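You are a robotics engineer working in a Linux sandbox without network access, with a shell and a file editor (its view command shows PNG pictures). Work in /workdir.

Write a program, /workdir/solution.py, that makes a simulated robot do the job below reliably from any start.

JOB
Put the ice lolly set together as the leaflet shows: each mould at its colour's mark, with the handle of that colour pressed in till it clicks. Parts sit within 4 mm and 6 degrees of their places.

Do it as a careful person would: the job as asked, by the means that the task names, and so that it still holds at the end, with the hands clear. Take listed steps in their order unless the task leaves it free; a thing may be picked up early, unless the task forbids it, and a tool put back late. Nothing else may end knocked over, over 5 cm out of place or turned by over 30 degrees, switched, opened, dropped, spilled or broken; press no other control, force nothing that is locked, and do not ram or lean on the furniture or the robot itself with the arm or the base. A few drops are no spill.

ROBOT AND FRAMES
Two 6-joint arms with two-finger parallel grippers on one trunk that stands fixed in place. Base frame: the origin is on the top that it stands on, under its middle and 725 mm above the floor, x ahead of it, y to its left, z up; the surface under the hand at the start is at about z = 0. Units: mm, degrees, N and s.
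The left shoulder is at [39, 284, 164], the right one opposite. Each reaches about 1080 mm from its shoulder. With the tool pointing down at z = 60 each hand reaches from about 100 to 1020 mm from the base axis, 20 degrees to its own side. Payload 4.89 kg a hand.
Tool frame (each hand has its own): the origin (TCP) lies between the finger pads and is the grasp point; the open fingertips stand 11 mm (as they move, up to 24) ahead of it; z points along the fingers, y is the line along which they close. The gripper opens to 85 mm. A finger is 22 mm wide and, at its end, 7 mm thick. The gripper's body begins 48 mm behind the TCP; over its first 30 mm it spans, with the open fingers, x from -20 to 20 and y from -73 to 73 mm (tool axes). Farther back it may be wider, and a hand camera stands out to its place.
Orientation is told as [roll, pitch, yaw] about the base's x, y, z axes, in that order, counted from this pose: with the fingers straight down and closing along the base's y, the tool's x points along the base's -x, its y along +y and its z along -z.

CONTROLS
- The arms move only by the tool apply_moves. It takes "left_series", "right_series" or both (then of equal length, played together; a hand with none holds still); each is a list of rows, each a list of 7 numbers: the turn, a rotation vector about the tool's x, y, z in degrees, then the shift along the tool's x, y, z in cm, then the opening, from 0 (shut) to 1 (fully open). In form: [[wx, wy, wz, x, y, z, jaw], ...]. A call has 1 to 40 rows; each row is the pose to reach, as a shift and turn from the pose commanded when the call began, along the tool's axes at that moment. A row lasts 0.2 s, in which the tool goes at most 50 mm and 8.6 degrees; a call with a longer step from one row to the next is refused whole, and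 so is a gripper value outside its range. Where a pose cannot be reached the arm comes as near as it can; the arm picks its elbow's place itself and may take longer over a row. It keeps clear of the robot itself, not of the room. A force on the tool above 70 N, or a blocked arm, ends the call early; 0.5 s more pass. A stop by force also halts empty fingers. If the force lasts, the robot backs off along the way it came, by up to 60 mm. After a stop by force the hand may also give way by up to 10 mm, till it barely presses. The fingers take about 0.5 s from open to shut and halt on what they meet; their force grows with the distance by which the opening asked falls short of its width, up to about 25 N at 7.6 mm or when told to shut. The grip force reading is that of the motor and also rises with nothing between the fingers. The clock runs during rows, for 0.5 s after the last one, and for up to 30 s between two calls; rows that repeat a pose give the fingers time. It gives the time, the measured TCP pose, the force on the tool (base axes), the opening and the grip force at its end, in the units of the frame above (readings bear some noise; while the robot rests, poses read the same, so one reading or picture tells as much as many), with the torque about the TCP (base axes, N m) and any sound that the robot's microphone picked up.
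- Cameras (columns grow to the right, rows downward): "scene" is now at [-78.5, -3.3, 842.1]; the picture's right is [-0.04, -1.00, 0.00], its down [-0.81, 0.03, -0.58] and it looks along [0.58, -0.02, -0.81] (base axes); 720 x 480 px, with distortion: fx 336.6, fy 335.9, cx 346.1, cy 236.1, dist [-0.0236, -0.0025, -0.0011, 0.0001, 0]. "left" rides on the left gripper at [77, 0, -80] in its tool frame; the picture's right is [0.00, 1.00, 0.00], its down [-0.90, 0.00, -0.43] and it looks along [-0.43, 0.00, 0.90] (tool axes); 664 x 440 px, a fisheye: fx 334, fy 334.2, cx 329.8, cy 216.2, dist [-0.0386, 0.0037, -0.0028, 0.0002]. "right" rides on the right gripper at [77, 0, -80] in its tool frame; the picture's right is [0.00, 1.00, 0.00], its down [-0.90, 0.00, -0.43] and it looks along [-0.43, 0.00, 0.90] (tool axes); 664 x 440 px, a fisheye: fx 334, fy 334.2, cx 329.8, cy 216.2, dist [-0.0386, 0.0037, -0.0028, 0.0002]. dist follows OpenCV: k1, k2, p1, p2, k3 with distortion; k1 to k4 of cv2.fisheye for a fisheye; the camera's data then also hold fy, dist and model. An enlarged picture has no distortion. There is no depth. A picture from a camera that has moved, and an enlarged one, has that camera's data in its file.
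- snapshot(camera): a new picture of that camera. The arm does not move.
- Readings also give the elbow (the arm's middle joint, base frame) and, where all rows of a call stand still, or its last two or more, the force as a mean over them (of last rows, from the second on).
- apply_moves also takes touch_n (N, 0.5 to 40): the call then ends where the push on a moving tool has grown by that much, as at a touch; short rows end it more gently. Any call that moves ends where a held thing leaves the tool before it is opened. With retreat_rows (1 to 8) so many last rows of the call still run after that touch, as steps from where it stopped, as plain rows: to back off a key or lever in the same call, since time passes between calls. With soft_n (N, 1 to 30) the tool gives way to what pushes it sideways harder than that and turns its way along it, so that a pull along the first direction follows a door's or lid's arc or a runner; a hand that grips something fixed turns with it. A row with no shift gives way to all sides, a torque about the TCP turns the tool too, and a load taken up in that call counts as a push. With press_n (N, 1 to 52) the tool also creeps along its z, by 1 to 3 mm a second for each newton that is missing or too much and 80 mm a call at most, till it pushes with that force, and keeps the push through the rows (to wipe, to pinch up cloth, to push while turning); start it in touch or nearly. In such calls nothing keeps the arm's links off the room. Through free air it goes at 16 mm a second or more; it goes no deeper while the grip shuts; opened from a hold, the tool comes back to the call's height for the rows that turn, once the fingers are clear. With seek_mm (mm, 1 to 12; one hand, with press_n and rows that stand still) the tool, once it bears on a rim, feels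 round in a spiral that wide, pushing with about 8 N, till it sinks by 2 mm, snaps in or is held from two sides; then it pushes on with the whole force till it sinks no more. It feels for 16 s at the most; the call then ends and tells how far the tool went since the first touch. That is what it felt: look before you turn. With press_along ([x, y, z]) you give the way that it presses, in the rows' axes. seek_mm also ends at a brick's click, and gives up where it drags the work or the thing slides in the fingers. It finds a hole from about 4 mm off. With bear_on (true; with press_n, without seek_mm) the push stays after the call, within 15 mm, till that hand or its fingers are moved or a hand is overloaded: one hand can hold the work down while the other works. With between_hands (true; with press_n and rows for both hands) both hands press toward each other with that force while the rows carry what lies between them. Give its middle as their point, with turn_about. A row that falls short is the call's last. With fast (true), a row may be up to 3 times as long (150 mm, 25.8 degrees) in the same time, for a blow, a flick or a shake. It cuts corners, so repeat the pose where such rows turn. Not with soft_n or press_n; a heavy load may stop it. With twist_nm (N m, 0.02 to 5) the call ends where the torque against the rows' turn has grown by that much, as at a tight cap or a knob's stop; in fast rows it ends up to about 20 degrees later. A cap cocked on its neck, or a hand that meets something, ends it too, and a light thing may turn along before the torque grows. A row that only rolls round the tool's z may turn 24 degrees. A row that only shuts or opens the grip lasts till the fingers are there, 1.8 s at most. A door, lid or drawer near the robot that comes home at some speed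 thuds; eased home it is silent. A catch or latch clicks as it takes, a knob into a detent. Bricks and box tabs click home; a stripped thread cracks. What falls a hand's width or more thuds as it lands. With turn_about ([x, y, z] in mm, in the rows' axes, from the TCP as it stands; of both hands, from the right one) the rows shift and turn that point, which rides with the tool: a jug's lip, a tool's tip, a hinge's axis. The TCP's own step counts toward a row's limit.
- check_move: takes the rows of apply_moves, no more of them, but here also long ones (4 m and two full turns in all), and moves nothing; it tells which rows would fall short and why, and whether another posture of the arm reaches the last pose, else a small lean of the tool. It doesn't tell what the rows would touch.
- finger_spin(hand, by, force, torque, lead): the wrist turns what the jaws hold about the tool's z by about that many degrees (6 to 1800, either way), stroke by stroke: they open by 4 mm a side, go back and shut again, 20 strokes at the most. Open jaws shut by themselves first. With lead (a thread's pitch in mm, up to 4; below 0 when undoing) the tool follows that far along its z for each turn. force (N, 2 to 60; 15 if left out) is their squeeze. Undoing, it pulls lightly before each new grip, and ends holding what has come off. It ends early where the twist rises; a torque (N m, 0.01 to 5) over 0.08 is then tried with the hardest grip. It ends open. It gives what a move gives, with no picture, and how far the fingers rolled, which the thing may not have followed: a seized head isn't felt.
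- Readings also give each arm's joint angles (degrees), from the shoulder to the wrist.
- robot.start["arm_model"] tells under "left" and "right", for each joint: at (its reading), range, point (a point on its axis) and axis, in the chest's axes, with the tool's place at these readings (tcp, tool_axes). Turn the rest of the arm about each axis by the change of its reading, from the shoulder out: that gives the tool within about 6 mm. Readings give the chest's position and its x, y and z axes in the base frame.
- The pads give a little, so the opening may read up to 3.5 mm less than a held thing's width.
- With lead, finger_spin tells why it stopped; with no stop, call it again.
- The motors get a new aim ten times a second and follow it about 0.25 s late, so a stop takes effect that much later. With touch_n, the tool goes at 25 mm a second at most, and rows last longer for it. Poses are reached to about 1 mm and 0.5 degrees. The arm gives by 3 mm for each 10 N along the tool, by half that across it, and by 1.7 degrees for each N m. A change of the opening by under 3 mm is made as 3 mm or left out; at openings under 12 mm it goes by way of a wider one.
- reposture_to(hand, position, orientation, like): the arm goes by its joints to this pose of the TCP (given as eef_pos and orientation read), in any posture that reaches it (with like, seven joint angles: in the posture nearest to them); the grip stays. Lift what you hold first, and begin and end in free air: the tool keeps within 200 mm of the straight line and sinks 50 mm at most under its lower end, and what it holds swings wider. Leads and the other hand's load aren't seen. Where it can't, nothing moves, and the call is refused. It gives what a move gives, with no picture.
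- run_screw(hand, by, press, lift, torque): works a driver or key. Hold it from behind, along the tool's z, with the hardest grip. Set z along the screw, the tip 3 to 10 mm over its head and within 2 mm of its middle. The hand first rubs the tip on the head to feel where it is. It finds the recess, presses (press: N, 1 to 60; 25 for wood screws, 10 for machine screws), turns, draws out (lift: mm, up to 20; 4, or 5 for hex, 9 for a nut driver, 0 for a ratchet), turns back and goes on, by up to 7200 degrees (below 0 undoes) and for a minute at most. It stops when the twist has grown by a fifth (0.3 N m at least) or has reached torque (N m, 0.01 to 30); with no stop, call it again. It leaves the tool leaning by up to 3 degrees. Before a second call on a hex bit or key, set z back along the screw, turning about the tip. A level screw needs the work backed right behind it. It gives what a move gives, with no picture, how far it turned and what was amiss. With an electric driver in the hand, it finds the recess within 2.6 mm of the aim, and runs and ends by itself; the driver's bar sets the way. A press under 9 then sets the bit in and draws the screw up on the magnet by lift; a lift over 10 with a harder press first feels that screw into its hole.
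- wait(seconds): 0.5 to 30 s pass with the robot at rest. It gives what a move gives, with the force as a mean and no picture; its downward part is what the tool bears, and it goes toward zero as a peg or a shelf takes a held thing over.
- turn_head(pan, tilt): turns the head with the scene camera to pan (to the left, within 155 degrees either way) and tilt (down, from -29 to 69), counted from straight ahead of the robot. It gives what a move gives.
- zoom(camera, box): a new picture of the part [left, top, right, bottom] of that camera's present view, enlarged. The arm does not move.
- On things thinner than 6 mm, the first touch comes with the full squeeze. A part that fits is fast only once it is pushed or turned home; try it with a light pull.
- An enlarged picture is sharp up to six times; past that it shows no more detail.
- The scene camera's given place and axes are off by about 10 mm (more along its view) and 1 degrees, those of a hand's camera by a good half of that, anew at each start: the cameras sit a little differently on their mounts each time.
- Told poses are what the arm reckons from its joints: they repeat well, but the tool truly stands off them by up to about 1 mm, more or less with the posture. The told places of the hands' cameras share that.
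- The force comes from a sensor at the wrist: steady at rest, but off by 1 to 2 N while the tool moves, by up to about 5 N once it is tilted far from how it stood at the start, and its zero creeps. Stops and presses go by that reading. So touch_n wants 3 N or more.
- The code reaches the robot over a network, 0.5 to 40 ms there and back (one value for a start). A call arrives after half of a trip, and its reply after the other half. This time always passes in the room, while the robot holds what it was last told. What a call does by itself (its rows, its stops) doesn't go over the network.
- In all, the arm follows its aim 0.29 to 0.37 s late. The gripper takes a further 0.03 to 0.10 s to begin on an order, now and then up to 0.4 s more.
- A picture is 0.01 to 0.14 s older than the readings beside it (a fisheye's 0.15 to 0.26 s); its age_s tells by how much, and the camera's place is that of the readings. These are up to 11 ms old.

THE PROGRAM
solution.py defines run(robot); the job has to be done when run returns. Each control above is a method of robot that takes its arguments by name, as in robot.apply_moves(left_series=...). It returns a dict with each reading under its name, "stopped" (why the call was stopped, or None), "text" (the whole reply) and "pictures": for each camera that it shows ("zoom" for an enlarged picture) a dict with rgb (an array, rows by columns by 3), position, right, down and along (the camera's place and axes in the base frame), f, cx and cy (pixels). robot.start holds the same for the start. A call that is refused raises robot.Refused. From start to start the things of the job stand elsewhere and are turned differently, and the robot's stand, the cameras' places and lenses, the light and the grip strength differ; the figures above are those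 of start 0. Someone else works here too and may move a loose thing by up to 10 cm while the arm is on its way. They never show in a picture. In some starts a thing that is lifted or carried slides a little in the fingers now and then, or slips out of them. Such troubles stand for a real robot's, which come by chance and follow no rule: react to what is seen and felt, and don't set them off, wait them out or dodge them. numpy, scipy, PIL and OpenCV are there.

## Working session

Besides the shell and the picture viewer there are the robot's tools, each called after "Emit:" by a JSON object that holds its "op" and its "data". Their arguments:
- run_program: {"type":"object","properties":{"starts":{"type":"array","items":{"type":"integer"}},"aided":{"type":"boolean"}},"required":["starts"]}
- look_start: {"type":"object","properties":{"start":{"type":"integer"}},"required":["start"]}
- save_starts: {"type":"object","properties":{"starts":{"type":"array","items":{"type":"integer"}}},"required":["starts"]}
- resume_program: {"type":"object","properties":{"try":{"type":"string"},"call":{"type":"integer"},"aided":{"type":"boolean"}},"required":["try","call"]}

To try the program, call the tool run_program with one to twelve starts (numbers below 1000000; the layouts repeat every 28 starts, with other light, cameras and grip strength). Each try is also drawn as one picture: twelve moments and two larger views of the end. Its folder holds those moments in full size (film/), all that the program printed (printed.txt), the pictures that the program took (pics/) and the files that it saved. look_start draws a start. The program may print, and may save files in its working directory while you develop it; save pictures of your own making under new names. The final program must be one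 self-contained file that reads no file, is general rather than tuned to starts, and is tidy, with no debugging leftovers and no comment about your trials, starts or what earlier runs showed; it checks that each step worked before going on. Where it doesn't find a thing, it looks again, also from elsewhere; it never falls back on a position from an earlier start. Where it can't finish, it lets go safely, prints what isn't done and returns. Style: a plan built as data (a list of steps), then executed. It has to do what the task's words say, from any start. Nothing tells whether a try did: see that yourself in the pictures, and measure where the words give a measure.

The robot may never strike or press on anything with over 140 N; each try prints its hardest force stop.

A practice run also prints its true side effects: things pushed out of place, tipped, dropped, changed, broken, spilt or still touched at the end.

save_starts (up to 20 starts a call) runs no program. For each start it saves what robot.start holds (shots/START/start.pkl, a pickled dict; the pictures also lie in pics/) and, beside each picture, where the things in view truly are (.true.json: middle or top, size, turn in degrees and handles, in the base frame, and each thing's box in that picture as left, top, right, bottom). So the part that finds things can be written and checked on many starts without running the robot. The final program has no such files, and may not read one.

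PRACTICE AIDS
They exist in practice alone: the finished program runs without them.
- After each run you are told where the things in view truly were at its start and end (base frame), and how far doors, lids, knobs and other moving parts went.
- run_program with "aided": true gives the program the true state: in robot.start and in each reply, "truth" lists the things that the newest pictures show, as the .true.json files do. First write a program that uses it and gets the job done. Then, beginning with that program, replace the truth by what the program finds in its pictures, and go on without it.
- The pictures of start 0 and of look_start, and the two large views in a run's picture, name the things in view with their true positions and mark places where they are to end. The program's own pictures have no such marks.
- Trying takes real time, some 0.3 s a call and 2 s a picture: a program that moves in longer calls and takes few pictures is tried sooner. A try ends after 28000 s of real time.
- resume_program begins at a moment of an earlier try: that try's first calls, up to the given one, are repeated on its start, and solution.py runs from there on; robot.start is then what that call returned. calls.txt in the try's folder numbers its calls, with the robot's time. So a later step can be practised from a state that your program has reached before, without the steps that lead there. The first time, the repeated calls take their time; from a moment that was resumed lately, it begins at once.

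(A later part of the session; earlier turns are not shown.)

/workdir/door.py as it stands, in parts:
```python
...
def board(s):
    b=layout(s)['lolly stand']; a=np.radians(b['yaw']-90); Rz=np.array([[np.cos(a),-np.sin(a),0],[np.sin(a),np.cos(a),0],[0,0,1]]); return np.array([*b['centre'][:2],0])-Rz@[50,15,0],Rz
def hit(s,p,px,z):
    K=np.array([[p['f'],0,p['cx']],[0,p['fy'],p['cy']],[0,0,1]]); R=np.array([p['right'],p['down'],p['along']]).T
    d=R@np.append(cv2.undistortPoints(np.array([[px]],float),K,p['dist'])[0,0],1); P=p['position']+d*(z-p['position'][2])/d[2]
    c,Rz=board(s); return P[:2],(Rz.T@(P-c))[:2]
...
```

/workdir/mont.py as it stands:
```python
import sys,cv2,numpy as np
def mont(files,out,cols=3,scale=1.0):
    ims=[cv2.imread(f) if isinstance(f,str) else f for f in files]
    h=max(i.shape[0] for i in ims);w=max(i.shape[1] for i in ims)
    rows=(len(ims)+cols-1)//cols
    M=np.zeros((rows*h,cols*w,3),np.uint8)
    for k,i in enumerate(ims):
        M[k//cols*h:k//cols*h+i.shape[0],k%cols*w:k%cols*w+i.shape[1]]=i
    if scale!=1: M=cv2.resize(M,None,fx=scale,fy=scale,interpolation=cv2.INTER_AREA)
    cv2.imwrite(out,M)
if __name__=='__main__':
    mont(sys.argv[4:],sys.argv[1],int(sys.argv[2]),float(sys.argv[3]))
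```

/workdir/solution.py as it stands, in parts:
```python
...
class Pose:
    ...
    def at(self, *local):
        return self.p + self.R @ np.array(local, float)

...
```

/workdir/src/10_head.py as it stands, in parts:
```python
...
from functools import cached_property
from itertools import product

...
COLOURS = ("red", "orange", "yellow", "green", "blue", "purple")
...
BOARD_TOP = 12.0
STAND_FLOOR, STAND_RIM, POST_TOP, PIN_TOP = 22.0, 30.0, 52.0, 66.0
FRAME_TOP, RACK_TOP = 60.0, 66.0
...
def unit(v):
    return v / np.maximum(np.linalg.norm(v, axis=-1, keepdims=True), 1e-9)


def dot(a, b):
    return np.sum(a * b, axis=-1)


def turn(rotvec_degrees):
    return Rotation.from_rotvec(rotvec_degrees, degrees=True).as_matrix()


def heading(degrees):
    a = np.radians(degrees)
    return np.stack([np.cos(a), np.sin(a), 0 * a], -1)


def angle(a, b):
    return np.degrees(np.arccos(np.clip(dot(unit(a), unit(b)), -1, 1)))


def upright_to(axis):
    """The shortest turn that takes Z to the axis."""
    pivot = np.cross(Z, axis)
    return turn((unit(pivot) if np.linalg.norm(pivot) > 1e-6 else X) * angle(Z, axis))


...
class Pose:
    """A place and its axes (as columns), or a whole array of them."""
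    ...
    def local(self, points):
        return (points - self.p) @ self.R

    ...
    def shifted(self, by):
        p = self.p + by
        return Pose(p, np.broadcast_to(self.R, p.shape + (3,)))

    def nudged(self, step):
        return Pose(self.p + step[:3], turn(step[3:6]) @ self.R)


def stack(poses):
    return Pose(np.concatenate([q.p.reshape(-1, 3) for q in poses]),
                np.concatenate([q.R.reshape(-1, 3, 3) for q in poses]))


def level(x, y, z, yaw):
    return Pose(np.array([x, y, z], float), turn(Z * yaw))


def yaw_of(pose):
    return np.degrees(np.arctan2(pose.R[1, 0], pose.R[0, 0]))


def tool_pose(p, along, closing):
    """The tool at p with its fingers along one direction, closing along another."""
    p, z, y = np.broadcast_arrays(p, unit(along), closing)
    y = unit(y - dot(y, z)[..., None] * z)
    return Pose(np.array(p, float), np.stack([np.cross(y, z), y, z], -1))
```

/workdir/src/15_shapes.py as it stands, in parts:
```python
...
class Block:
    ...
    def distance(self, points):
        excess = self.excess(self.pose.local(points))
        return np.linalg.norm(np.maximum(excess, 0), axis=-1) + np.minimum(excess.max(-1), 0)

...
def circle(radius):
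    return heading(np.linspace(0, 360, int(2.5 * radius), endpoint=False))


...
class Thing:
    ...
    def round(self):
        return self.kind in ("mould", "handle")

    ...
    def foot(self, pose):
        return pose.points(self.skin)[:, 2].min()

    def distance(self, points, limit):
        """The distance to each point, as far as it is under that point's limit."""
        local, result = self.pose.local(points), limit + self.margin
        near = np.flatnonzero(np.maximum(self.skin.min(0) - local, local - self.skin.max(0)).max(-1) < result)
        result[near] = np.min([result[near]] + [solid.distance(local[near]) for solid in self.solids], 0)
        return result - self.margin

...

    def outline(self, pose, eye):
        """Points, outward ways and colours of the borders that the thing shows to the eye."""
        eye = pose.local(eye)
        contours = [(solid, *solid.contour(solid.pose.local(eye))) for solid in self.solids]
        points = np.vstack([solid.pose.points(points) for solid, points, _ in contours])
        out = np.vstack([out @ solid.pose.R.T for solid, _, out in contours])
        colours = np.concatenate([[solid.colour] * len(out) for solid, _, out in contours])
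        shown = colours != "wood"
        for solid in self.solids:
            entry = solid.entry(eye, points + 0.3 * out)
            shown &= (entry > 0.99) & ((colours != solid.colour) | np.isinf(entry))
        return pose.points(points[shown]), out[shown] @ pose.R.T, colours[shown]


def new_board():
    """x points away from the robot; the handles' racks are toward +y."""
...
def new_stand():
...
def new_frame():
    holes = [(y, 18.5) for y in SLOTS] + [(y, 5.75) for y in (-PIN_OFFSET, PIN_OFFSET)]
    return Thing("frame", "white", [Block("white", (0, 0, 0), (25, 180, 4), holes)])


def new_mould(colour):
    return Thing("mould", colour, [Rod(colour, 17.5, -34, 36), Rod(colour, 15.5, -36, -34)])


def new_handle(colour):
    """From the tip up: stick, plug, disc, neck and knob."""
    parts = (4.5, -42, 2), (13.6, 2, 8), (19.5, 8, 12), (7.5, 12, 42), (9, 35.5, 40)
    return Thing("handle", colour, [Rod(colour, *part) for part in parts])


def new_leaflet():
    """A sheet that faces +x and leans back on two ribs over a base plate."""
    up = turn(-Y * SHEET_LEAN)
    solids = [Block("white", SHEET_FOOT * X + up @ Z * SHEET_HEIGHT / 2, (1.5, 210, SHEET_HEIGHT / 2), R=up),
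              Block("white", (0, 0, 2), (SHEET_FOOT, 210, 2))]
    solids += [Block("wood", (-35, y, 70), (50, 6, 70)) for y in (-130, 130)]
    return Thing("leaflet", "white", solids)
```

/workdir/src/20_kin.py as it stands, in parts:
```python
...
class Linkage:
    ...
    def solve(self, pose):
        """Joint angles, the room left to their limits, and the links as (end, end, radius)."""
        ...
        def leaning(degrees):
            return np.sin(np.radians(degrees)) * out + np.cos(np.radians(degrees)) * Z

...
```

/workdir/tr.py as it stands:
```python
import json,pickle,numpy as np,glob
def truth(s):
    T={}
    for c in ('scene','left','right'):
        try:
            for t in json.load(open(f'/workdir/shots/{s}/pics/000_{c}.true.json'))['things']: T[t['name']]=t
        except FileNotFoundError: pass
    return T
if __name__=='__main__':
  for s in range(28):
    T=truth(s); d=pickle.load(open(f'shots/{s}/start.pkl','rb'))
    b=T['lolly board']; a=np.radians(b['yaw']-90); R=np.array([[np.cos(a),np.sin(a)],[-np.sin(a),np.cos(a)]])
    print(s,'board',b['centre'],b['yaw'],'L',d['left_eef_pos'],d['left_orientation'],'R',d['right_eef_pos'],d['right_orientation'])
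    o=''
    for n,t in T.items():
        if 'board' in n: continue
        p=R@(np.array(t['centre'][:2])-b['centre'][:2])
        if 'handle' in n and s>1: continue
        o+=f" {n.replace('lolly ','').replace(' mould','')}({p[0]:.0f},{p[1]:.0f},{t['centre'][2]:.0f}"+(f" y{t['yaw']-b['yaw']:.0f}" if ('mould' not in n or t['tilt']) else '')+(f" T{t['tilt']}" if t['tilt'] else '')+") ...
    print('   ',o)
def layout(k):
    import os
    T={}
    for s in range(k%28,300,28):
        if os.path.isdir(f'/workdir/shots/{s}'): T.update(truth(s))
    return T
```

View /workdir/m.png

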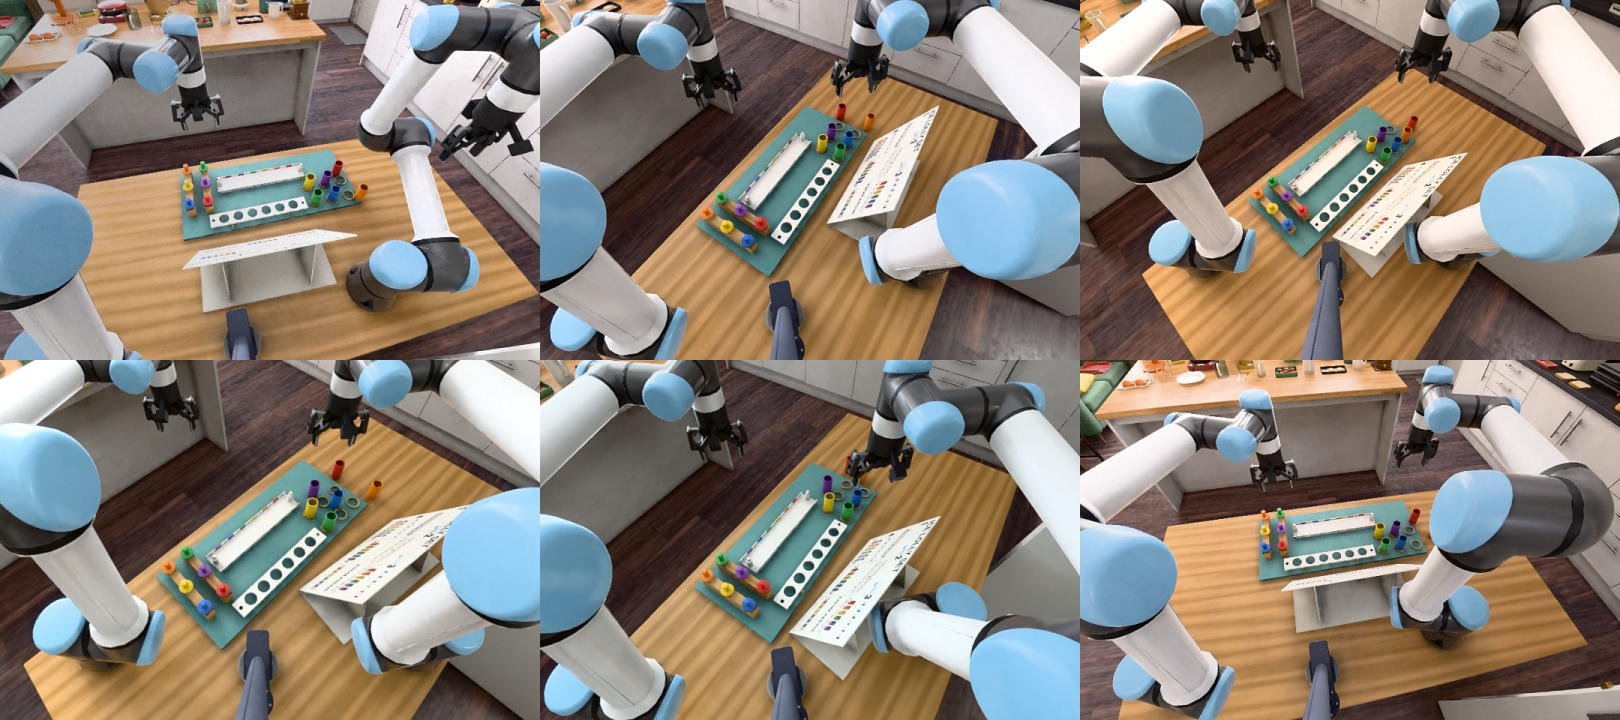

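```bash
cd /workdir && sed -i 's/"wood"/"other"/g' src/15_shapes.py && cat > src/30_sight.py <<'E'


# ---------------------------------------------------------------- seeing

HUES = {"red": (0, 17), "orange": (28, 12), "yellow": (56, 14), "green": (122, 30),
        "teal": (178, 24), "blue": (219, 19), "purple": (280, 32)}
REST_LEVELS = np.array([0.0, BOARD_TOP, STAND_FLOOR, FRAME_TOP, RACK_TOP])


def ramp(value, low, high):
    return np.clip((value - low) / (high - low), 0, 1)


def freely(mm, degrees):
    return np.array([mm, mm, mm, degrees, degrees, degrees], float)


def sliding(mm, degrees):
    return np.array([mm, mm, 1e-3, 1e-3, 1e-3, degrees], float)


def grid(span, step):
    steps = np.arange(-span, span + step / 2, step)
    return np.array([(x, y, 0.0) for x in steps for y in steps])


class Camera:
    """A camera and how it truly sits on its mount."""

    def __init__(self, name):
        self.name, self.mount, self.calibrated = name, level(0, 0, 0, 0), False


class View:
    """One undistorted picture, where it was taken from, and the balls that covered the robot then."""

    def __init__(self, picture, camera, robot_balls):
        self.camera, self.robot_balls = camera, robot_balls
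        self.told = tool_pose(*(np.array(picture[key], float) for key in ("position", "along", "down")))
        self.f, self.centre = picture["f"], np.array([picture["cx"], picture["cy"]])
        self.rgb = cv2.GaussianBlur(np.asarray(picture["rgb"], np.float32) / 255, (0, 0), 0.8)
        self.maps = {}

    @property
    def pose(self):
        return self.told * self.camera.mount

    def project(self, points):
        q = self.pose.local(points)
        return self.centre + self.f * q[..., :2] / np.maximum(q[..., 2:], 1.0)

    def sample(self, image, points):
        """The image at a table of points in the room; not a number outside the picture."""
        pixels = np.clip(self.project(points), -9, 9999).astype(np.float32)
        return cv2.remap(image, pixels, None, cv2.INTER_LINEAR, borderValue=(np.nan,) * 4)

    def likeness(self, colour):
        """For each pixel, from 0 to 1, how much it looks like the colour."""
        if colour not in self.maps:
            hue, saturation, value = cv2.split(cv2.cvtColor(self.rgb, cv2.COLOR_RGB2HSV))
            if colour == "white":
                self.maps[colour] = ramp(saturation, 0.35, 0.03) * ramp(value, 0.2, 0.4)
            else:
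                middle, width = HUES[colour]
                strength = {"orange": ramp(saturation * (1 - hue / 60), 0.18, 0.48),
                            "teal": ramp(saturation, 0.08, 0.22), "green": ramp(saturation, 0.15, 0.4),
                            "purple": ramp(saturation, 0.15, 0.35)}.get(colour, ramp(saturation, 0.3, 0.6))
                near = ramp(np.abs((hue - middle + 180) % 360 - 180), width + 3, width - 3)
                self.maps[colour] = near * strength * ramp(value, 0.07, 0.18)
        return self.maps[colour]

    def behind_robot(self, points):
        centres, rays = self.robot_balls[:, :3] - self.pose.p, points - self.pose.p
        depth = unit(rays) @ centres.T
        return ((depth > 0) & (depth < np.linalg.norm(rays, axis=1)[:, None])
                & (dot(centres, centres) - depth ** 2 < self.robot_balls[:, 3] ** 2)).any(1)


class Scene:
    """The things on the table, and the fitting of their outlines to pictures."""

    def __init__(self):
        self.board, self.stand, self.frame, self.leaflet = new_board(), new_stand(), new_frame(), new_leaflet()
        self.moulds = {colour: new_mould(colour) for colour in COLOURS}
        self.handles = {colour: new_handle(colour) for colour in COLOURS}
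        self.parts = [*self.moulds.values(), *self.handles.values()]

    def known(self, *leaving_out):
        things = [self.board, self.stand, self.frame, self.leaflet] + self.parts
        return [thing for thing in things if thing.pose is not None and thing not in leaving_out]

    def visible_outline(self, view, thing, pose):
        """The outline where nothing hides it and nothing of its own colour lies behind; also its share."""
        eye = view.pose.p
        points, out, colours = thing.outline(pose, eye)
        shown = np.isfinite(view.sample(view.rgb, points[None])[0, :, 0]) & ~view.behind_robot(points)
        for other in self.known(thing) if shown.any() else ():
            for colour, entry in other.entries(eye, points + 1.5 * out):
                shown &= (entry > 0.98) & ((colours != colour) | np.isinf(entry))
        return points[shown], out[shown], colours[shown], shown.mean()

    def edges(self, view, thing, reach):
        """For each outline point: how far out the picture's edge lies (mm), and the pixels per mm."""
        points, out, colours, _ = self.visible_outline(view, thing, thing.pose)
        scale = np.linalg.norm(view.project(points + out) - view.project(points), axis=1)
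        miss = np.full(len(points), np.nan)
        for colour in set(colours):
            chosen = np.flatnonzero(colours == colour)
            pixels = np.ceil(max(reach * np.median(scale[chosen]), 3))
            steps = np.arange(-pixels - 3, pixels + 3.1, 0.5)
            line = points[chosen, None] + (steps / scale[chosen, None])[..., None] * out[chosen, None]
            rgb, like = view.sample(view.rgb, line), view.sample(view.likeness(colour), line)
            contrast = np.linalg.norm(rgb[:, 5:-7] - rgb[:, 7:-5], axis=-1)
            drop = np.maximum(like[:, :-12] - like[:, 12:] - 0.06, 0)
            score = np.nan_to_num(contrast * np.sqrt(drop))
            rows, best = np.arange(len(score)), (score * (1 - 0.6 * (steps[6:-6] / pixels) ** 2)).argmax(1)
            before, peak, after = (score[rows, np.clip(best + k, 0, score.shape[1] - 1)] for k in (-1, 0, 1))
            offset = steps[6 + best] + 0.25 * (after - before) / np.maximum(2 * peak - before - after, 1e-6)
            found = (peak > 0.008) & (np.abs(offset - steps[6 + best]) < 1) & (np.abs(steps[6 + best]) < pixels)
            miss[chosen[found]] = (offset / scale[chosen])[found]
        return points, out, miss, scale

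    def adjust(self, views, spreads, reaches, camera=None):
        """Moves things, each within about its spread, and a camera's mount till outlines meet edges."""
        prior = np.concatenate([*spreads.values(), freely(10, 1) if camera else freely(1e-3, 1e-3)]) ** -2.0
        total = np.zeros(len(prior))
        for reach in reaches:
            rows, misses, scales = [], [], []
            for view, (k, thing) in product(views, enumerate(spreads)):
                points, out, miss, scale = self.edges(view, thing, reach)
                slope = np.zeros((len(points), len(prior)))
                slope[:, 6 * k:6 * k + 6] = np.c_[out, np.radians(np.cross(points - thing.pose.p, out))]
                if view.camera is camera:
                    eye = view.pose
                    slope[:, -6:] = -np.c_[out @ eye.R, np.radians(np.cross(points - eye.p, out)) @ eye.R]
                found = np.isfinite(miss)
                rows.append((slope * scale[:, None])[found])
                misses.append((miss * scale)[found])
                scales.append(scale[found])
            rows, misses, step = np.vstack(rows), np.concatenate(misses), np.zeros(len(prior))
            for share in (0.6, 0.4, 0.25, 0.25):
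                slack = np.maximum(share * reach * np.concatenate(scales), 0.6)
                weighted = rows.T / (1 + ((misses - rows @ step) / slack) ** 2) ** 1.5
                step = np.linalg.solve(weighted @ rows + np.diag(prior), weighted @ misses - prior * total)
            total += step
            for k, thing in enumerate(spreads):
                thing.pose = thing.pose.nudged(step[6 * k:6 * k + 6])
            if camera:
                camera.mount = camera.mount * Pose(step[-6:-3], turn(step[-3:]))

    def support(self, views, thing):
        """The share of the thing's visible outline that lies on edges; 0 where too little of it shows."""
        met, shown = [], 0.0
        for view in views:
            _, _, miss, scale = self.edges(view, thing, 2)
            met.append(np.abs(miss) < np.maximum(1.2 / scale, 0.9))
            shown += self.visible_outline(view, thing, thing.pose)[3]
        return np.concatenate(met).mean() if shown > 0.3 else 0.0

    def match(self, views, thing, guesses, shifts):
        """For each guess the shift at which the thing's colour stops best at its outline, best first."""
        results = []
        for guess in guesses:
            score = np.zeros(len(shifts))
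            for view in views:
                points, out, colours = thing.outline(guess, view.pose.p)
                chosen = np.flatnonzero(colours == thing.colour)[::1 + len(points) // 80]
                gap = max(0.6 * np.linalg.norm(shifts[1] - shifts[0]), 1.5 * view.pose.local(guess.p)[2] / view.f)
                inside, outside = (view.sample(view.likeness(thing.colour), shifts[:, None] + rim[chosen])
                                   for rim in (points - gap * out, points + gap * out))
                score += np.nan_to_num(inside - outside).mean(1)
            results.append((score.max(), guess.shifted(shifts[score.argmax()])))
        return [pose for _, pose in sorted(results, key=lambda result: -result[0])]

    def settle(self, views, thing, guesses, spread, reaches, enough=0.55):
        """Fits the thing from each guess and keeps the best fit; tells whether the pictures bear it out."""
        fits = [(enough, thing.pose, False)]
        for guess in guesses:
            thing.pose = guess
            self.adjust(views, {thing: spread}, reaches)
            fits.append((self.support(views, thing), thing.pose, True))
            if fits[-1][0] > 0.85:
                break
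        _, thing.pose, found = max(fits, key=lambda fit: fit[0])
        return found

    def flat_guess(self, view, thing, height, around, yaws, span=450, cell=4.0):
        """Where a flat thing's pattern fits best into the picture as seen from above."""
        def table(half):
            points = grid(half, cell)
            return points.reshape(2 * [round(len(points) ** 0.5)] + [3])

        ground, patch = table(span) + around * (1, 1, 0), table(cell * (np.abs(thing.skin).max() * 1.2 // cell))
        like = view.likeness(thing.colour) - (thing.colour == "white") * view.likeness("teal")
        top = np.nan_to_num(view.sample(like, ground + (height + thing.solids[0].pose.p[2]) * Z))
        entries = thing.entries_from_above(patch.reshape(-1, 3))
        inside = entries.reshape(patch.shape[:2]).astype(np.float32)
        border = cv2.dilate(inside, np.ones((9, 9))) - inside
        pattern, middle = inside / inside.sum() - border / border.sum(), (len(patch) - 1) / 2
        fits = []
        for yaw in yaws:
            turned = cv2.warpAffine(pattern, cv2.getRotationMatrix2D((middle, middle), yaw, 1), pattern.shape)
            score = cv2.filter2D(top, -1, turned, borderType=cv2.BORDER_CONSTANT)
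            fits.append((score.max(), *ground.reshape(-1, 3)[score.argmax(), :2], height, yaw))
        return level(*max(fits)[1:])

    def colour_spots(self, views, colour, count=6):
        """The places over the table where the views agree on a part-sized patch of the colour."""
        ground = self.board.pose.points(np.stack(np.mgrid[-600:200:5.0, -760:760:5.0, 0:1], -1)[:, :, 0])
        spots = []
        for height in (20, 48, 76):
            seen = np.array([view.sample(view.likeness(colour), ground + height * Z) for view in views])
            top = (np.nansum(seen, 0) / (np.isfinite(seen).sum(0) + 0.3)).astype(np.float32)
            patch = cv2.GaussianBlur(top, (0, 0), 2) - cv2.GaussianBlur(top, (0, 0), 9)
            peaks = (patch == cv2.dilate(patch, np.ones((9, 9)))) & (patch > 0.05)
            spots += zip(patch[peaks], ground[peaks] + height * Z)
        return [place for _, place in sorted(spots, key=lambda spot: -spot[0])[:3 * count]]

    def find_part(self, views, thing):
        """Searches the views for a mould or a handle: upright first, then lying or leaning."""
        spots = self.colour_spots(views, thing.colour)
        tilts = (90, 60) if thing.kind == "mould" else (73, 108)
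        for axes in ([Z], [turn(heading(yaw) * tilt) @ Z for tilt in tilts for yaw in range(0, 360, 30)]):
            guesses = []
            for spot, axis in product(spots, axes):
                pose = Pose(spot, upright_to(axis))
                drops = REST_LEVELS - thing.foot(pose)
                guesses += [pose.shifted(drop * Z) for drop in drops if abs(drop) < 17]
            guesses = self.match(views, thing, guesses, grid(16, 4))
            vacant = (guess for guess in guesses if self.vacant(thing, guess))
            if self.settle(views, thing, islice(vacant, 4), freely(6, 6), (6, 3, 2), 0.65):
                return True
        return False

    def vacant(self, thing, pose):
        core = pose.points([(0, 0, -20), (0, 0, 0), (0, 0, 20)])
        return all(other.distance(core, np.full(3, 9.0)).min() > 5 for other in self.known(thing) if other.round)
E
python - <<'E'
s=open('/workdir/src/15_shapes.py').read()
s=s.replace('''    def outline(self, pose, eye):''','''    def entries_from_above(self, local):
        entries = np.array([solid.entry(1e4 * Z, local) for solid in self.solids])
        colours = np.array([solid.colour for solid in self.solids])
        return np.isfinite(entries.min(0)) & (colours[entries.argmin(0)] == self.colour)

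    def outline(self, pose, eye):''')
open('/workdir/src/15_shapes.py','w').write(s)
E
sed -i 's/from itertools import product/from itertools import islice, product/' src/10_head.py
cat > lab.py <<'E'
import glob,pickle,time,json,os,sys
for f in sorted(glob.glob('/workdir/src/*.py')): exec(compile(open(f).read(),f,'exec'))
from mont import mont
from tr import truth,layout
np.set_printoptions(precision=1,suppress=True,linewidth=200)
STARTS=sorted(int(os.path.basename(p)) for p in glob.glob('/workdir/shots/*'))
def undist(p):
    K=np.array([[p['f'],0,p['cx']],[0,p['fy'],p['cy']],[0,0,1]]); q=dict(p)
    if p['model']=='fisheye':
        K2=np.array([[225,0,332],[0,225,300],[0,0,1.]]); m=cv2.fisheye.initUndistortRectifyMap(K,p['dist'],np.eye(3),K2,(664,600),cv2.CV_32FC1); q.update(rgb=cv2.remap(p['rgb'],*m,cv2.INTER_LINEAR),f=225,cx=332,cy=300)
    else: q['rgb']=cv2.undistort(p['rgb'],K,p['dist'])
    return q
def draw(sc,v,things=None,z=1,reach=2):
    im=cv2.resize((v.rgb[...,::-1]*255).astype(np.uint8),None,fx=z,fy=z,interpolation=cv2.INTER_CUBIC)
    for t in things or sc.known():
        if t.pose is None: continue
        P,o,m,s=sc.edges(v,t,reach)
        for p,ok in zip((v.project(P)+.5)*z-.5,np.abs(m)<np.maximum(1.2/s,.9)): cv2.circle(im,tuple(np.round(p*8).astype(int)),8,(0,0,0) if ok else (255,0,255),-1,cv2.LINE_AA,3)
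    return im
def tname(t): return f'{t.colour} lolly {t.kind}' if t.round else 'lolly '+t.kind
NOB=np.zeros((0,4))
E
cat > t1.py <<'E'
exec(open('lab.py').read())
ims=[]
for s in STARTS:
    d=pickle.load(open(f'shots/{s}/start.pkl','rb')); T=layout(s); t0=time.time()
    sc=Scene(); cam=Camera('scene'); v=View(undist(d['pictures']['scene']),cam,NOB)
    ok=[sc.settle([v],sc.board,[sc.flat_guess(v,sc.board,0,np.array([450,0,0.]),range(0,360,4),720,8.)],sliding(20,4),(16,8,4))]
    ok+=[sc.settle([v],t,[sc.flat_guess(v,t,h,sc.board.pose.p,range(0,180,3))],sliding(20,4),(10,5)) for t,h in((sc.stand,0),(sc.frame,30))]
    t1=time.time()
    b=sc.board.pose
    g=sc.match([v],sc.leaflet,[b*level(-300,y,0,a) for y in(-150,0,150) for a in range(-30,31,5)],grid(100,10))
    ok+=[sc.settle([v],sc.leaflet,g[:3],sliding(20,5),(20,10,5),.3)]
    o=f'{s} {sum(ok)} {t1-t0:.1f} {time.time()-t1:.1f}'
    for t in sc.known():
        if tname(t) in T: q=T[tname(t)]; o+=f" {t.kind[0]}{np.round(t.pose.p[:2]-q['centre'][:2])} {(yaw_of(t.pose)-q['yaw'])%180-90:.0f} {sc.support([v],t):.2f}"
    print(o)
    if s in(6,13,27,10): ims.append(draw(sc,v))
mont(ims,'m.png',2)
E
python t1.py
```

```text
Traceback (most recent call last):
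  File "/workdir/t1.py", line 7, in <module>
    ok+=[sc.settle([v],t,[sc.flat_guess(v,t,h,sc.board.pose.p,range(0,180,3))],sliding(20,4),(10,5)) for t,h in((sc.stand,0),(sc.frame,30))]
                                              ^^^^^^^^^^^^^^^
AttributeError: 'NoneType' object has no attribute 'p'
```

```bash
cd /workdir && sed -i 's/(16,8,4))\]/(16,8,4),0.1)]/; s/(10,5)) for/(10,5),0.1) for/' t1.py && python t1.py
```

```text
0 4 1.1 0.3 b[-5. 17.] 0 0.43 s[-8. 14.] -2 0.52 f[-11.  12.] 0 0.96 l[-9. 11.] 1 0.90
1 4 1.2 0.3 b[ 1. -2.] -1 0.49 s[-1. -3.] -0 0.72 f[-5.  2.] -1 0.88 l[-2.  4.] -1 0.80
2 4 1.1 0.3 b[ 7. 14.] -1 0.49 s[1. 5.] -1 0.61 f[2. 7.] -1 0.95 l[2. 8.] -1 0.73
3 4 1.1 0.3 b[-2. 32.] -1 0.37 s[-6. 28.] -0 0.58 f[-5. 26.] -0 0.95 l[-3. 25.] 0 0.95
4 4 1.1 0.3 b[5. 4.] 0 0.44 s[-1.  0.] 0 0.52 f[-1. -1.] 0 0.96 l[ 1. -2.] 0 0.98
5 4 1.1 0.3 b[  1. -16.] -1 0.80 s[  7. -19.] -1 0.75 f[  3. -17.] -1 0.85 l[  6. -34.] -2 0.63
6 4 1.1 0.3 b[12. 21.] 0 0.79 s[12. 14.] 0 0.66 f[ 7. 14.] 0 0.91 l[ 5. 16.] 0 0.69
7 4 1.0 0.3 b[-6. 12.] 1 0.70 s[-4. 13.] -0 0.65 f[-6.  9.] 1 0.97 l[-3.  7.] 1 0.72
8 4 1.0 0.3 b[ 0. 19.] 0 0.45 s[-10.   4.] -0 0.49 f[-7.  5.] 0 0.87 l[-2.  2.] 1 0.70
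9 4 1.0 0.3 b[6. 1.] -1 0.72 s[ 8. -1.] -1 0.64 f[ 5. -0.] -0 0.97 l[5. 1.] -0 0.73
10 3 1.0 0.3 b[32. 10.] -1 0.83 s[-113.   58.] -1 0.44 l[25. 13.] -0 0.78
11 4 1.1 0.4 b[27. 11.] -0 0.49 s[22.  8.] -1 0.67 f[21.  8.] -0 0.98 l[20.  7.] -0 0.83
12 4 1.1 0.3 b[1. 7.] -0 0.48 s[-2. 12.] -0 0.62 f[-4. 12.] -0 0.86 l[-5. 16.] -0 0.59
13 4 1.1 0.3 b[5. 9.] -0 0.94 s[10.  9.] -1 0.71 f[5. 7.] -0 0.97 l[4. 5.] 0 0.87
14 4 1.2 0.4 b[20. -7.] 0 0.73 s[20. -9.] 1 0.62 f[ 14. -10.] 0 0.88 l[13. -9.] 0 0.69
15 4 1.1 0.3 b[  5. -13.] -1 0.47 s[  1. -14.] -0 0.63 f[  0. -12.] -1 0.96 l[ 0. -9.] -1 0.93
16 4 1.1 0.3 b[ 12. -14.] 0 0.74 s[ 12. -16.] 1 0.54 f[  7. -18.] 0 0.89 l[  6. -15.] 1 0.69
17 4 1.1 0.3 b[6. 5.] 1 0.83 s[10.  3.] 0 0.69 f[7. 1.] 0 0.97 l[ 5. -2.] 0 0.73
18 4 1.1 0.2 b[25. -1.] 0 0.85 s[34. -5.] -0 0.74 f[25. -5.] 0 0.88 l[22. -8.] -0 0.74
19 4 0.7 0.2 b[20.  7.] -0 0.56 s[19.  7.] 0 0.74 f[16.  9.] 0 0.95 l[19.  9.] -1 0.81
20 3 0.7 0.2 b[35. 14.] 1 0.77 s[-114.   60.] 1 0.45 l[27. 17.] 2 0.69
21 4 0.8 0.2 b[10. -4.] -0 0.49 s[10. -3.] -0 0.43 f[ 5. -3.] -0 0.94 l[ 7. -2.] -1 0.74
22 4 0.7 0.2 b[ 20. -22.] 0 0.81 s[ 20. -14.] 0 0.53 f[ 15. -15.] 0 0.95 l[ 13. -16.] -0 0.92
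23 4 0.7 0.2 b[47. -1.] 1 0.73 s[49. -4.] 1 0.69 f[41. -8.] 1 0.83 l[ 36. -10.] 1 0.63
24 4 0.7 0.2 b[-3. 12.] 1 0.50 s[-5. 14.] 1 0.49 f[-7. 11.] 1 0.94 l[-1.  9.] 0 0.61
25 4 0.7 0.2 b[20. 11.] -1 0.78 s[21.  5.] -2 0.77 f[17.  6.] -1 0.82 l[16. 15.] -0 0.68
26 4 0.7 0.2 b[ 17. -23.] 0 0.55 s[ 11. -22.] 0 0.52 f[ 10. -21.] 0 0.96 l[ 11. -23.] -0 0.93
27 4 0.7 0.2 s[ 6. 21.] -1 0.83 f[ 2. 20.] -1 0.97 l[-0. 21.] -1 0.82
28 4 0.7 0.2 b[12. 20.] -1 0.44 s[ 9. 13.] 2 0.46 f[ 6. 14.] -1 0.97 l[ 7. 14.] -0 0.87
29 4 0.7 0.2 b[10. -1.] 1 0.50 s[7. 0.] 1 0.48 f[ 5. -2.] 1 0.87 l[13. -3.] 0 0.47
30 4 0.7 0.2 b[  6. -11.] 0 0.49 s[  1. -16.] 0 0.70 f[  0. -15.] 0 0.97 l[  1. -15.] 0 0.89
31 4 0.7 0.2 b[6. 8.] -0 0.71 s[7. 6.] -0 0.47 f[2. 3.] -0 0.91 l[1. 6.] 0 0.71
34 4 0.7 0.2 b[19. 10.] -0 0.83 s[19.  6.] -0 0.72 f[15.  7.] -0 0.97 l[12.  7.] 0 0.92
37 3 0.7 0.2 b[ 24. -20.] -1 0.58 s[-122.   29.] -1 0.45 l[ 19. -15.] -1 0.85
38 4 0.7 0.2 b[27.  6.] 1 0.46 s[21.  9.] 1 0.58 f[19.  7.] 1 0.96 l[22.  1.] 1 0.75
40 4 0.7 0.2 b[  9. -18.] -1 0.57 s[  9. -17.] -1 0.47 f[  7. -17.] 0 0.96 l[  8. -17.] 1 0.97
41 4 0.7 0.2 b[20. -3.] -1 0.75 s[22. -4.] -1 0.61 f[17. -2.] -1 0.98 l[12. -1.] -0 0.80
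42 4 0.7 0.2 b[24.  0.] -1 0.65 s[23. -3.] 0 0.72 f[21. -4.] 0 0.96 l[23. -7.] 0 0.74
44 4 0.7 0.2 b[  1. -29.] 1 0.64 s[ -1. -26.] 2 0.64 f[ -3. -26.] 1 0.95 l[ -1. -29.] 2 0.88
49 4 0.7 0.2 b[ 9. -9.] -1 0.83 s[ 15. -10.] -1 0.75 f[ 10. -11.] -1 0.95 l[ 4. -8.] -0 0.68
50 4 0.7 0.2 b[-6. -1.] -0 0.57 s[-12.  -0.] -0 0.60 f[-12.  -0.] 0 0.97 l[-11.  -0.] -0 0.95
51 4 0.7 0.2 b[2. 1.] 1 0.46 s[-6.  4.] 1 0.57 f[-5.  4.] 1 0.93 l[-2. -1.] 1 0.81
53 4 1.1 0.3 b[24. 16.] 0 0.78 s[24. 14.] 0 0.66 f[19. 11.] 0 0.90 l[17. 13.] 1 0.75
54 4 0.8 0.2 b[ -6. -18.] -1 0.42 s[-11. -17.] 1 0.50 f[ -9. -13.] -0 0.93 l[ -7. -16.] -1 0.89
62 4 0.8 0.2 b[-16.  13.] 1 0.78 s[-14.  12.] 1 0.71 f[-15.  10.] 1 0.97 l[-15.  10.] 1 0.80
72 3 0.8 0.2 b[  6. -10.] -0 0.71 s[-135.   38.] -0 0.46 l[ 6. -9.] 0 0.97
82 3 0.8 0.2 b[11. -0.] 1 0.55 s[-137.   44.] 1 0.48 l[ 6. -5.] 0 0.93
90 4 0.7 0.2 b[-10.  -6.] 0 0.79 s[-7. -7.] 0 0.65 f[-8. -8.] 0 0.95 l[-8. -8.] 0 0.88
100 4 0.7 0.2 b[10. 21.] -0 0.57 s[10. 18.] 1 0.56 f[ 5. 17.] -0 0.98 l[ 5. 17.] 0 0.96
118 4 0.7 0.2 b[23. -9.] -1 0.80 s[ 23. -13.] -1 0.71 f[ 19. -10.] -1 0.95 l[18. -5.] -1 0.88
128 4 1.0 0.3 b[ 8. 20.] -0 0.65 s[10. 19.] 1 0.65 f[ 3. 18.] -1 0.96 l[ 3. 18.] 0 0.90
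```

View /workdir/m.png

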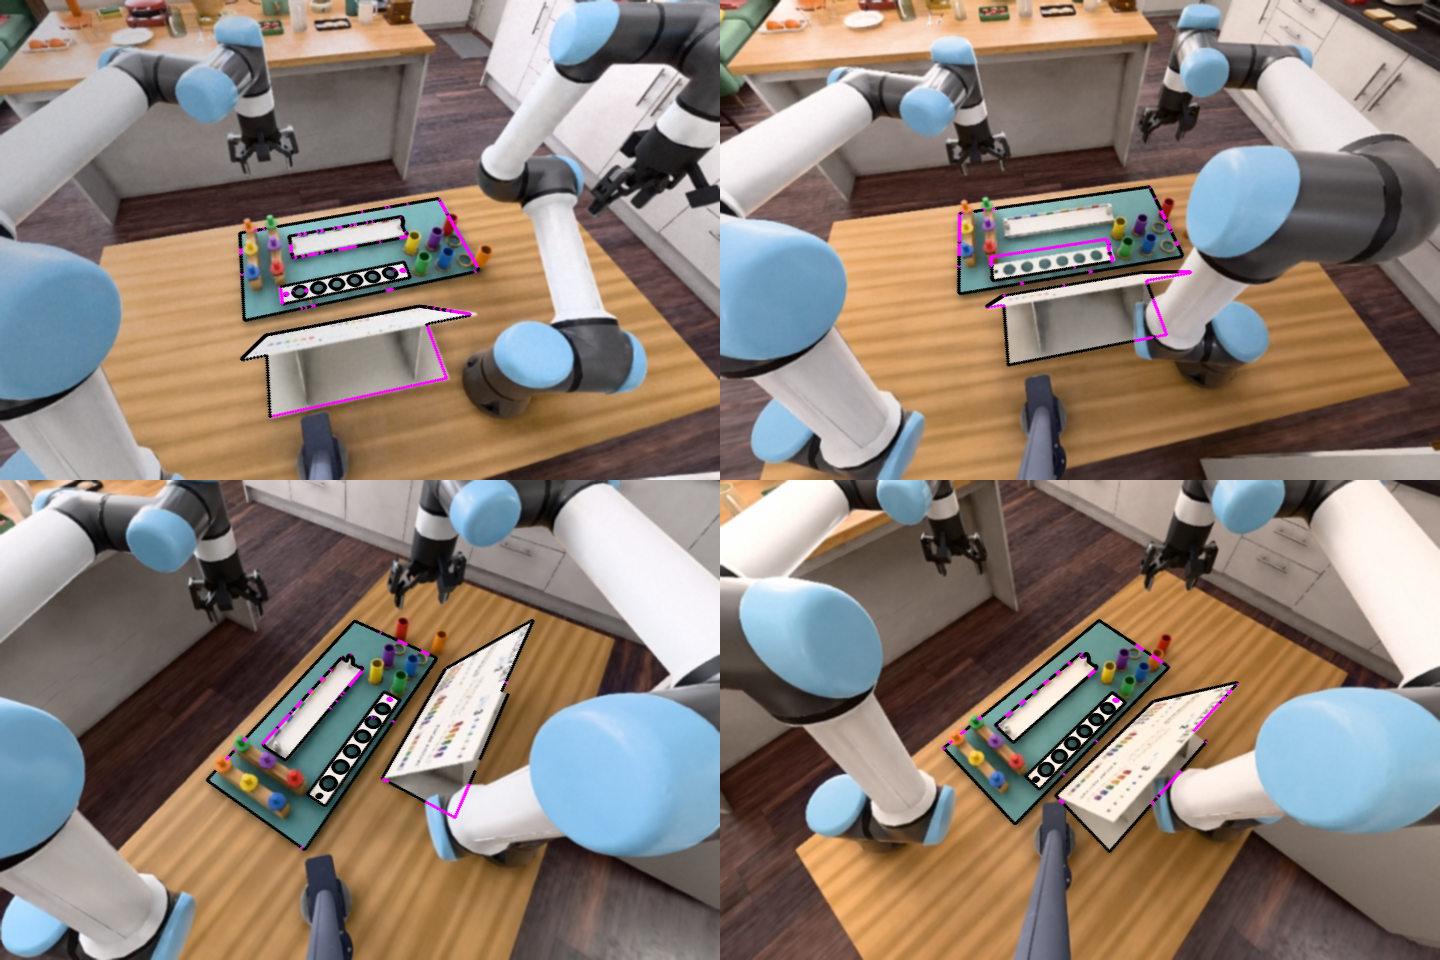

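```bash
cd /workdir && python - <<'E'
s=open('src/30_sight.py').read()
s=s.replace('''        entries = thing.entries_from_above(patch.reshape(-1, 3))
        inside = entries.reshape(patch.shape[:2]).astype(np.float32)
''','''        for other in self.known(thing):
            if other.colour == thing.colour:
                top[other.plan_view(other.pose.local(ground))] = 0
        inside = thing.plan_view(patch).astype(np.float32)
''')
open('src/30_sight.py','w').write(s)
s=open('src/15_shapes.py').read()
a=s.index('    def entries_from_above'); b=s.index('    def outline(self, pose')
s=s[:a]+'''    def plan_view(self, local):
        """Where the thing shows its own colour from straight above."""
        entries = np.array([solid.entry(1e4 * Z, local.reshape(-1, 3)) for solid in self.solids])
        own = np.array([solid.colour == self.colour for solid in self.solids])
        return (np.isfinite(entries.min(0)) & own[entries.argmin(0)]).reshape(local.shape[:-1])

'''+s[b:]
open('src/15_shapes.py','w').write(s)
E
cat > t2.py <<'E'
exec(open('lab.py').read())
ims=[]
for s in STARTS:
    d=pickle.load(open(f'shots/{s}/start.pkl','rb')); T=layout(s); t0=time.time()
    sc=Scene(); V=[]
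    for t,z in((sc.board,0),(sc.stand,0),(sc.frame,30),(sc.leaflet,0)):
        q=T.get(tname(t))
        if q: t.pose=level(*q['centre'][:2],z,q['yaw']-90)
    if sc.board.pose is None: sc.board.pose=sc.stand.pose*level(-50,-15,0,0)
    for c in ('scene','left','right'):
        cam=Camera(c); v=View(undist(d['pictures'][c]),cam,NOB); V.append(v)
        if c=='scene':
            g=sc.flat_guess(v,sc.frame,30,sc.board.pose.p,range(0,180,3)); a,b=unit(v.pose.local(g.p)),unit(v.pose.local(sc.frame.pose.p)); cam.mount=Pose(np.zeros(3),turn(np.degrees(np.cross(a,b))))
        sc.adjust([v],{t:sliding(.01,.01) for t in(sc.board,sc.stand,sc.frame)},(12,8,4,2),cam)
    o=f'{s}'; t0=time.time()
    for t in sc.parts:
        ok=sc.find_part(V,t); q=T.get(tname(t))
        if not ok: o+=f' | {t} LOST'
        elif q and (np.abs(t.pose.p-q['centre']).max()>4 or abs(angle(t.pose.z,Z)-q['tilt'])>8): o+=f" | {t} {np.round(t.pose.p-q['centre'])} {angle(t.pose.z,Z):.0f}/{q['tilt']} {sc.support(V,t):.2f}"
    print(o,f'{time.time()-t0:.0f}s',flush=True)
    if s in(0,1): ims+=[draw(sc,v) for v in V[1:]]
    if s>=15: break
mont(ims,'m.png',2)
E
python t2.py
```

```text
0 | red mould [ 4. -4. -9.] 7/0 0.95 | yellow mould [ -0.  -1. -10.] 2/0 0.84 | green mould [-1.  1. -7.] 3/0 0.78 | blue mould [ 1. -0. -8.] 4/0 0.75 | orange handle [ 4.  1. -5.] 5/0 0.83 4s
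1 | red mould LOST | orange mould [ 3. -1. -9.] 1/0 0.83 | green mould [  2.  -1. -13.] 2/0 0.77 | blue mould [  0.  -1. -10.] 2/0 0.70 | purple mould [1. 1. 6.] 5/0 0.67 | orange handle [ 311. -583.   -1.] 1/0 0.67 | green handle LOST | blue handle [  3.   2. -10.] 2/0 0.98 11s
2 | red mould [ 1. -2. -6.] 3/0 0.85 | orange mould LOST | yellow mould [  2.  -0. -13.] 2/0 0.72 | green mould LOST | blue mould LOST | purple mould LOST 11s
3 | orange mould LOST | green mould LOST | blue mould LOST | blue handle [ 0.  1. -5.] 1/0 0.97 7s
4 | red mould [ 1. -2. -8.] 4/0 0.90 | orange mould [-0. -2. -8.] 1/0 0.79 | yellow mould [ -0.   1. -10.] 1/0 0.90 | green mould [-1. -1. -8.] 3/0 0.73 | blue mould [-1. -2. -9.] 2/0 0.68 | orange handle LOST 5s
5 | red mould LOST | orange mould LOST | green mould [  6.  -2. -13.] 2/0 0.79 | blue mould [-0. -1. -1.] 10/0 0.84 | purple mould LOST | orange handle LOST 11s
6 | orange mould [ 2. -3. -8.] 4/0 0.75 | yellow mould [-1. -1. -7.] 7/0 0.75 | green mould [0. 1. 7.] 2/0 0.71 | blue mould [-1.  1.  7.] 5/0 0.70 | purple mould [ 0. -2. -5.] 2/0 0.77 | red handle [ 0.  2. -3.] 8/0 0.77 4s
7 | red mould [ 2. -1. -4.] 4/0 0.91 | orange mould [ 1. -2. -5.] 4/0 0.90 | green mould [ 1. -0.  7.] 2/0 0.71 | blue mould [ 0. -1. -4.] 3/0 0.85 | purple mould [ 1. -2. -5.] 4/0 0.83 | orange handle [  4.   4. -11.] 1/0 0.94 | yellow handle [ 3.  4. -9.] 2/0 1.00 | green handle [ 10.   6. -22.] 1/0 0.95 | blue handle [  6.   5. -21.] 2/0 1.00 3s
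8 | orange mould [ 0. -1. -4.] 4/0 0.85 | yellow mould [-0. -1. -8.] 3/0 0.88 | green mould [ -0.  -2. -10.] 1/0 0.71 | blue mould [0. 1. 5.] 3/0 0.78 | purple mould [  0.  -1. -10.] 3/0 0.76 | blue handle LOST 8s
9 | green mould [-0. -1. -9.] 3/0 0.76 | blue mould [  1.  -3. -12.] 4/0 0.80 | purple mould [  6.  -3. -12.] 7/0 0.91 4s
10 | orange mould [179. 692.  13.] 7/0 0.66 | yellow mould [-0.  0. -7.] 3/0 0.82 | green mould LOST | blue mould LOST | purple mould [-0. -2. -6.] 0/0 0.77 | orange handle LOST 8s
11 | orange mould LOST | yellow mould [-1.  1. -5.] 2/0 0.86 | green mould LOST | blue mould LOST | purple mould [-0. -1. -6.] 3/0 0.82 | blue handle [ 13.   7. -21.] 1/0 0.70 8s
12 | red mould LOST | orange mould [  2.  -2. -13.] 1/0 0.87 | yellow mould LOST | blue mould LOST | purple mould LOST 9s
13 | orange mould [ 1. -2. -6.] 2/0 0.81 | blue mould [ 0. -1.  7.] 0/0 0.76 | purple mould [-1. -1. -4.] 0/0 0.70 | yellow handle [ 3.  4. -8.] 1/0 1.00 | green handle LOST | blue handle [  7.   3. -21.] 1/0 0.79 6s
14 | orange mould [ 0. -1. -7.] 2/0 0.84 | yellow mould [-1.  1. -5.] 4/0 0.92 | green mould LOST | purple mould [ 1. -1. -8.] 2/0 0.85 6s
15 | yellow mould [-1.  1. -6.] 3/0 0.81 | green mould [-0.  1.  7.] 2/0 0.75 | blue mould [-4.  2.  7.] 8/0 0.81 | purple mould [ 0. -1. -8.] 1/0 0.66 4s
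```

View /workdir/m.png

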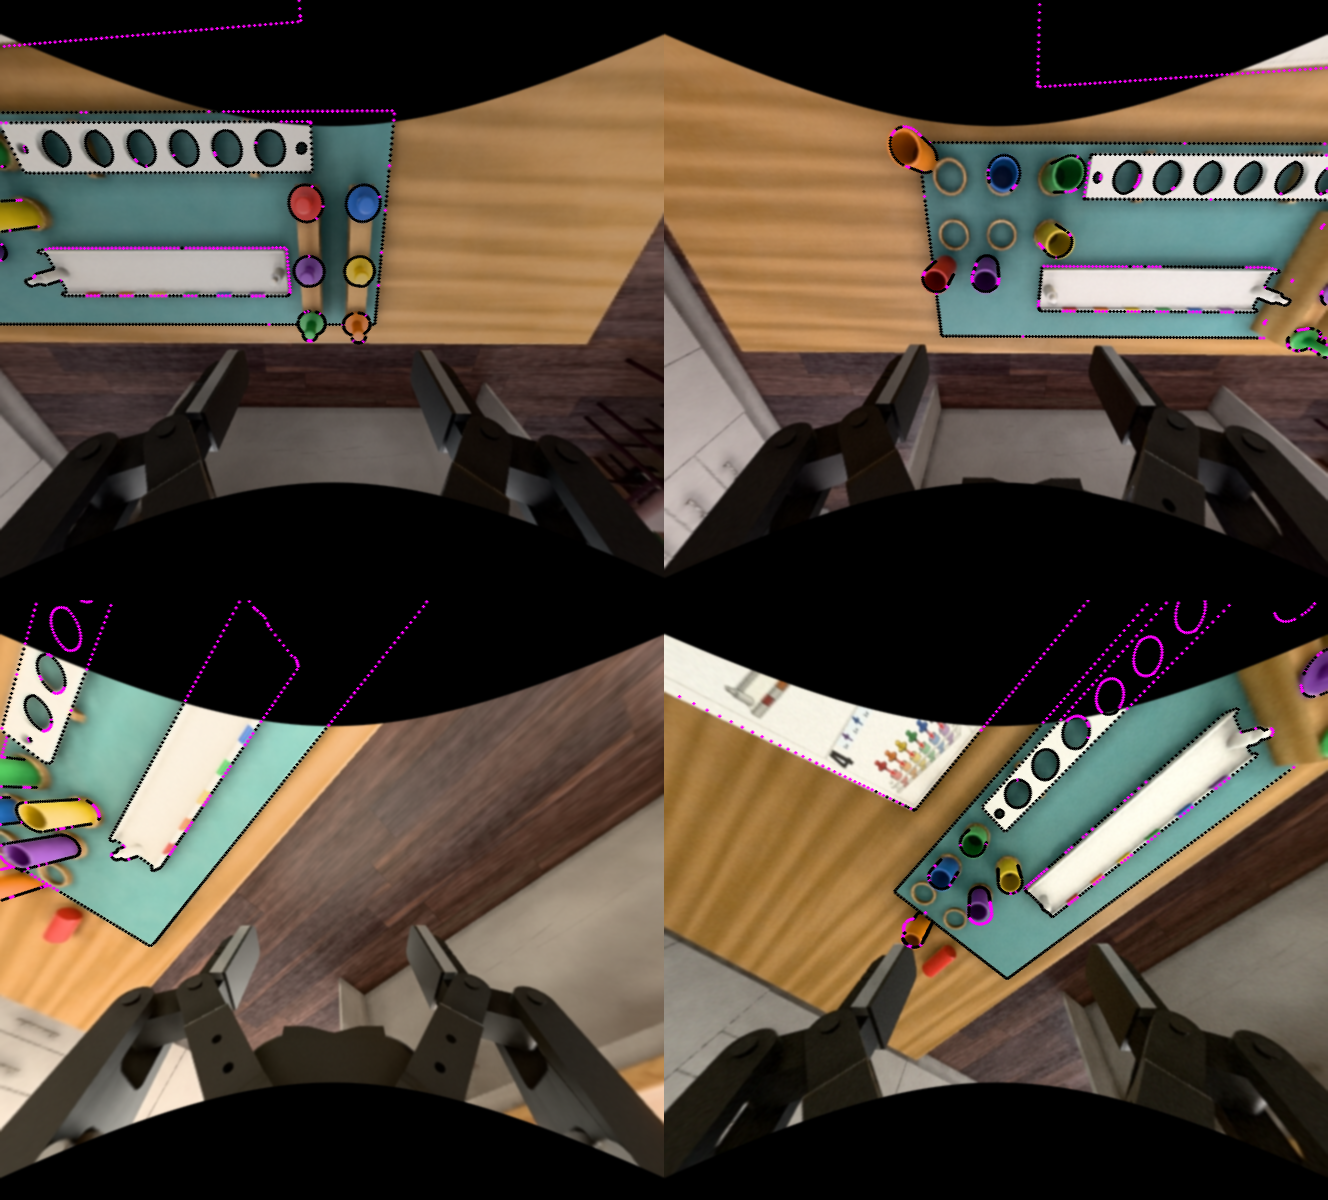

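```bash
cd /workdir && cat > t3.py <<'E'
exec(open('lab.py').read())
D=pickle.load(open('runs/004_start0/out.pkl','rb'))+pickle.load(open('runs/005_start0/out.pkl','rb'))
T=layout(0); sc=Scene(); cam=Camera('right')
for t,z in((sc.board,0),(sc.stand,0),(sc.frame,30),(sc.leaflet,0)): q=T[tname(t)]; t.pose=level(*q['centre'][:2],z,q['yaw']-90)
for t in sc.parts: t.pose=level(*T[tname(t)]['centre'],0)
V=[View(D[i]['pic'],cam,NOB) for i in (1,3,4,5,6,7,8)]
sc.adjust(V,{sc.frame:sliding(10,2),sc.stand:sliding(10,2)},(10,6,3,2,1),cam)
print(cam.mount.p,Rotation.from_matrix(cam.mount.R).as_rotvec(degrees=True)*10,np.load('cal0.npy'),sc.frame.pose.p,sc.stand.pose.p,[round(sc.support(V,t),2) for t in sc.known()])
ims=[]
def crop(v,t,z,at=None,w=400):
    im=draw(sc,v,[t],z); c=(v.project(t.pose.p if at is None else t.pose.at(*at))*z); return cv2.getRectSubPix(im,(w,400),tuple(map(float,c)))
for t in (sc.moulds['yellow'],sc.moulds['purple'],sc.moulds['red'],sc.handles['red']): ims.append(crop(V[-1],t,3))
ims+=[crop(V[-1],sc.stand,4,(0,-150,20)),crop(V[-1],sc.stand,4,(0,150,20)),crop(V[1],sc.moulds['green'],2),crop(V[2],sc.handles['red'],2)]
mont(ims,'m.png',4)
E
python t3.py
```

```text
[-6.6 -0.4 -1.8] [ 0.2 -2.8 -2.6] [-6.4 -0.7 -1.9 -0.  -0.3 -0.3  0.2] [390.3  10.7  30. ] [550.8 -35.1  -0. ] [np.float64(0.64), np.float64(0.41), np.float64(0.96), np.float64(0.03), np.float64(0.73), 0.0, np.float64(0.88), np.float64(0.73), np.float64(0.62), np.float64(0.81), np.float64(0.72), np.float64(0.61), np.float64(0.52), np.float64(0.39), np.float64(0.65), np.float64(0.59)]
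```

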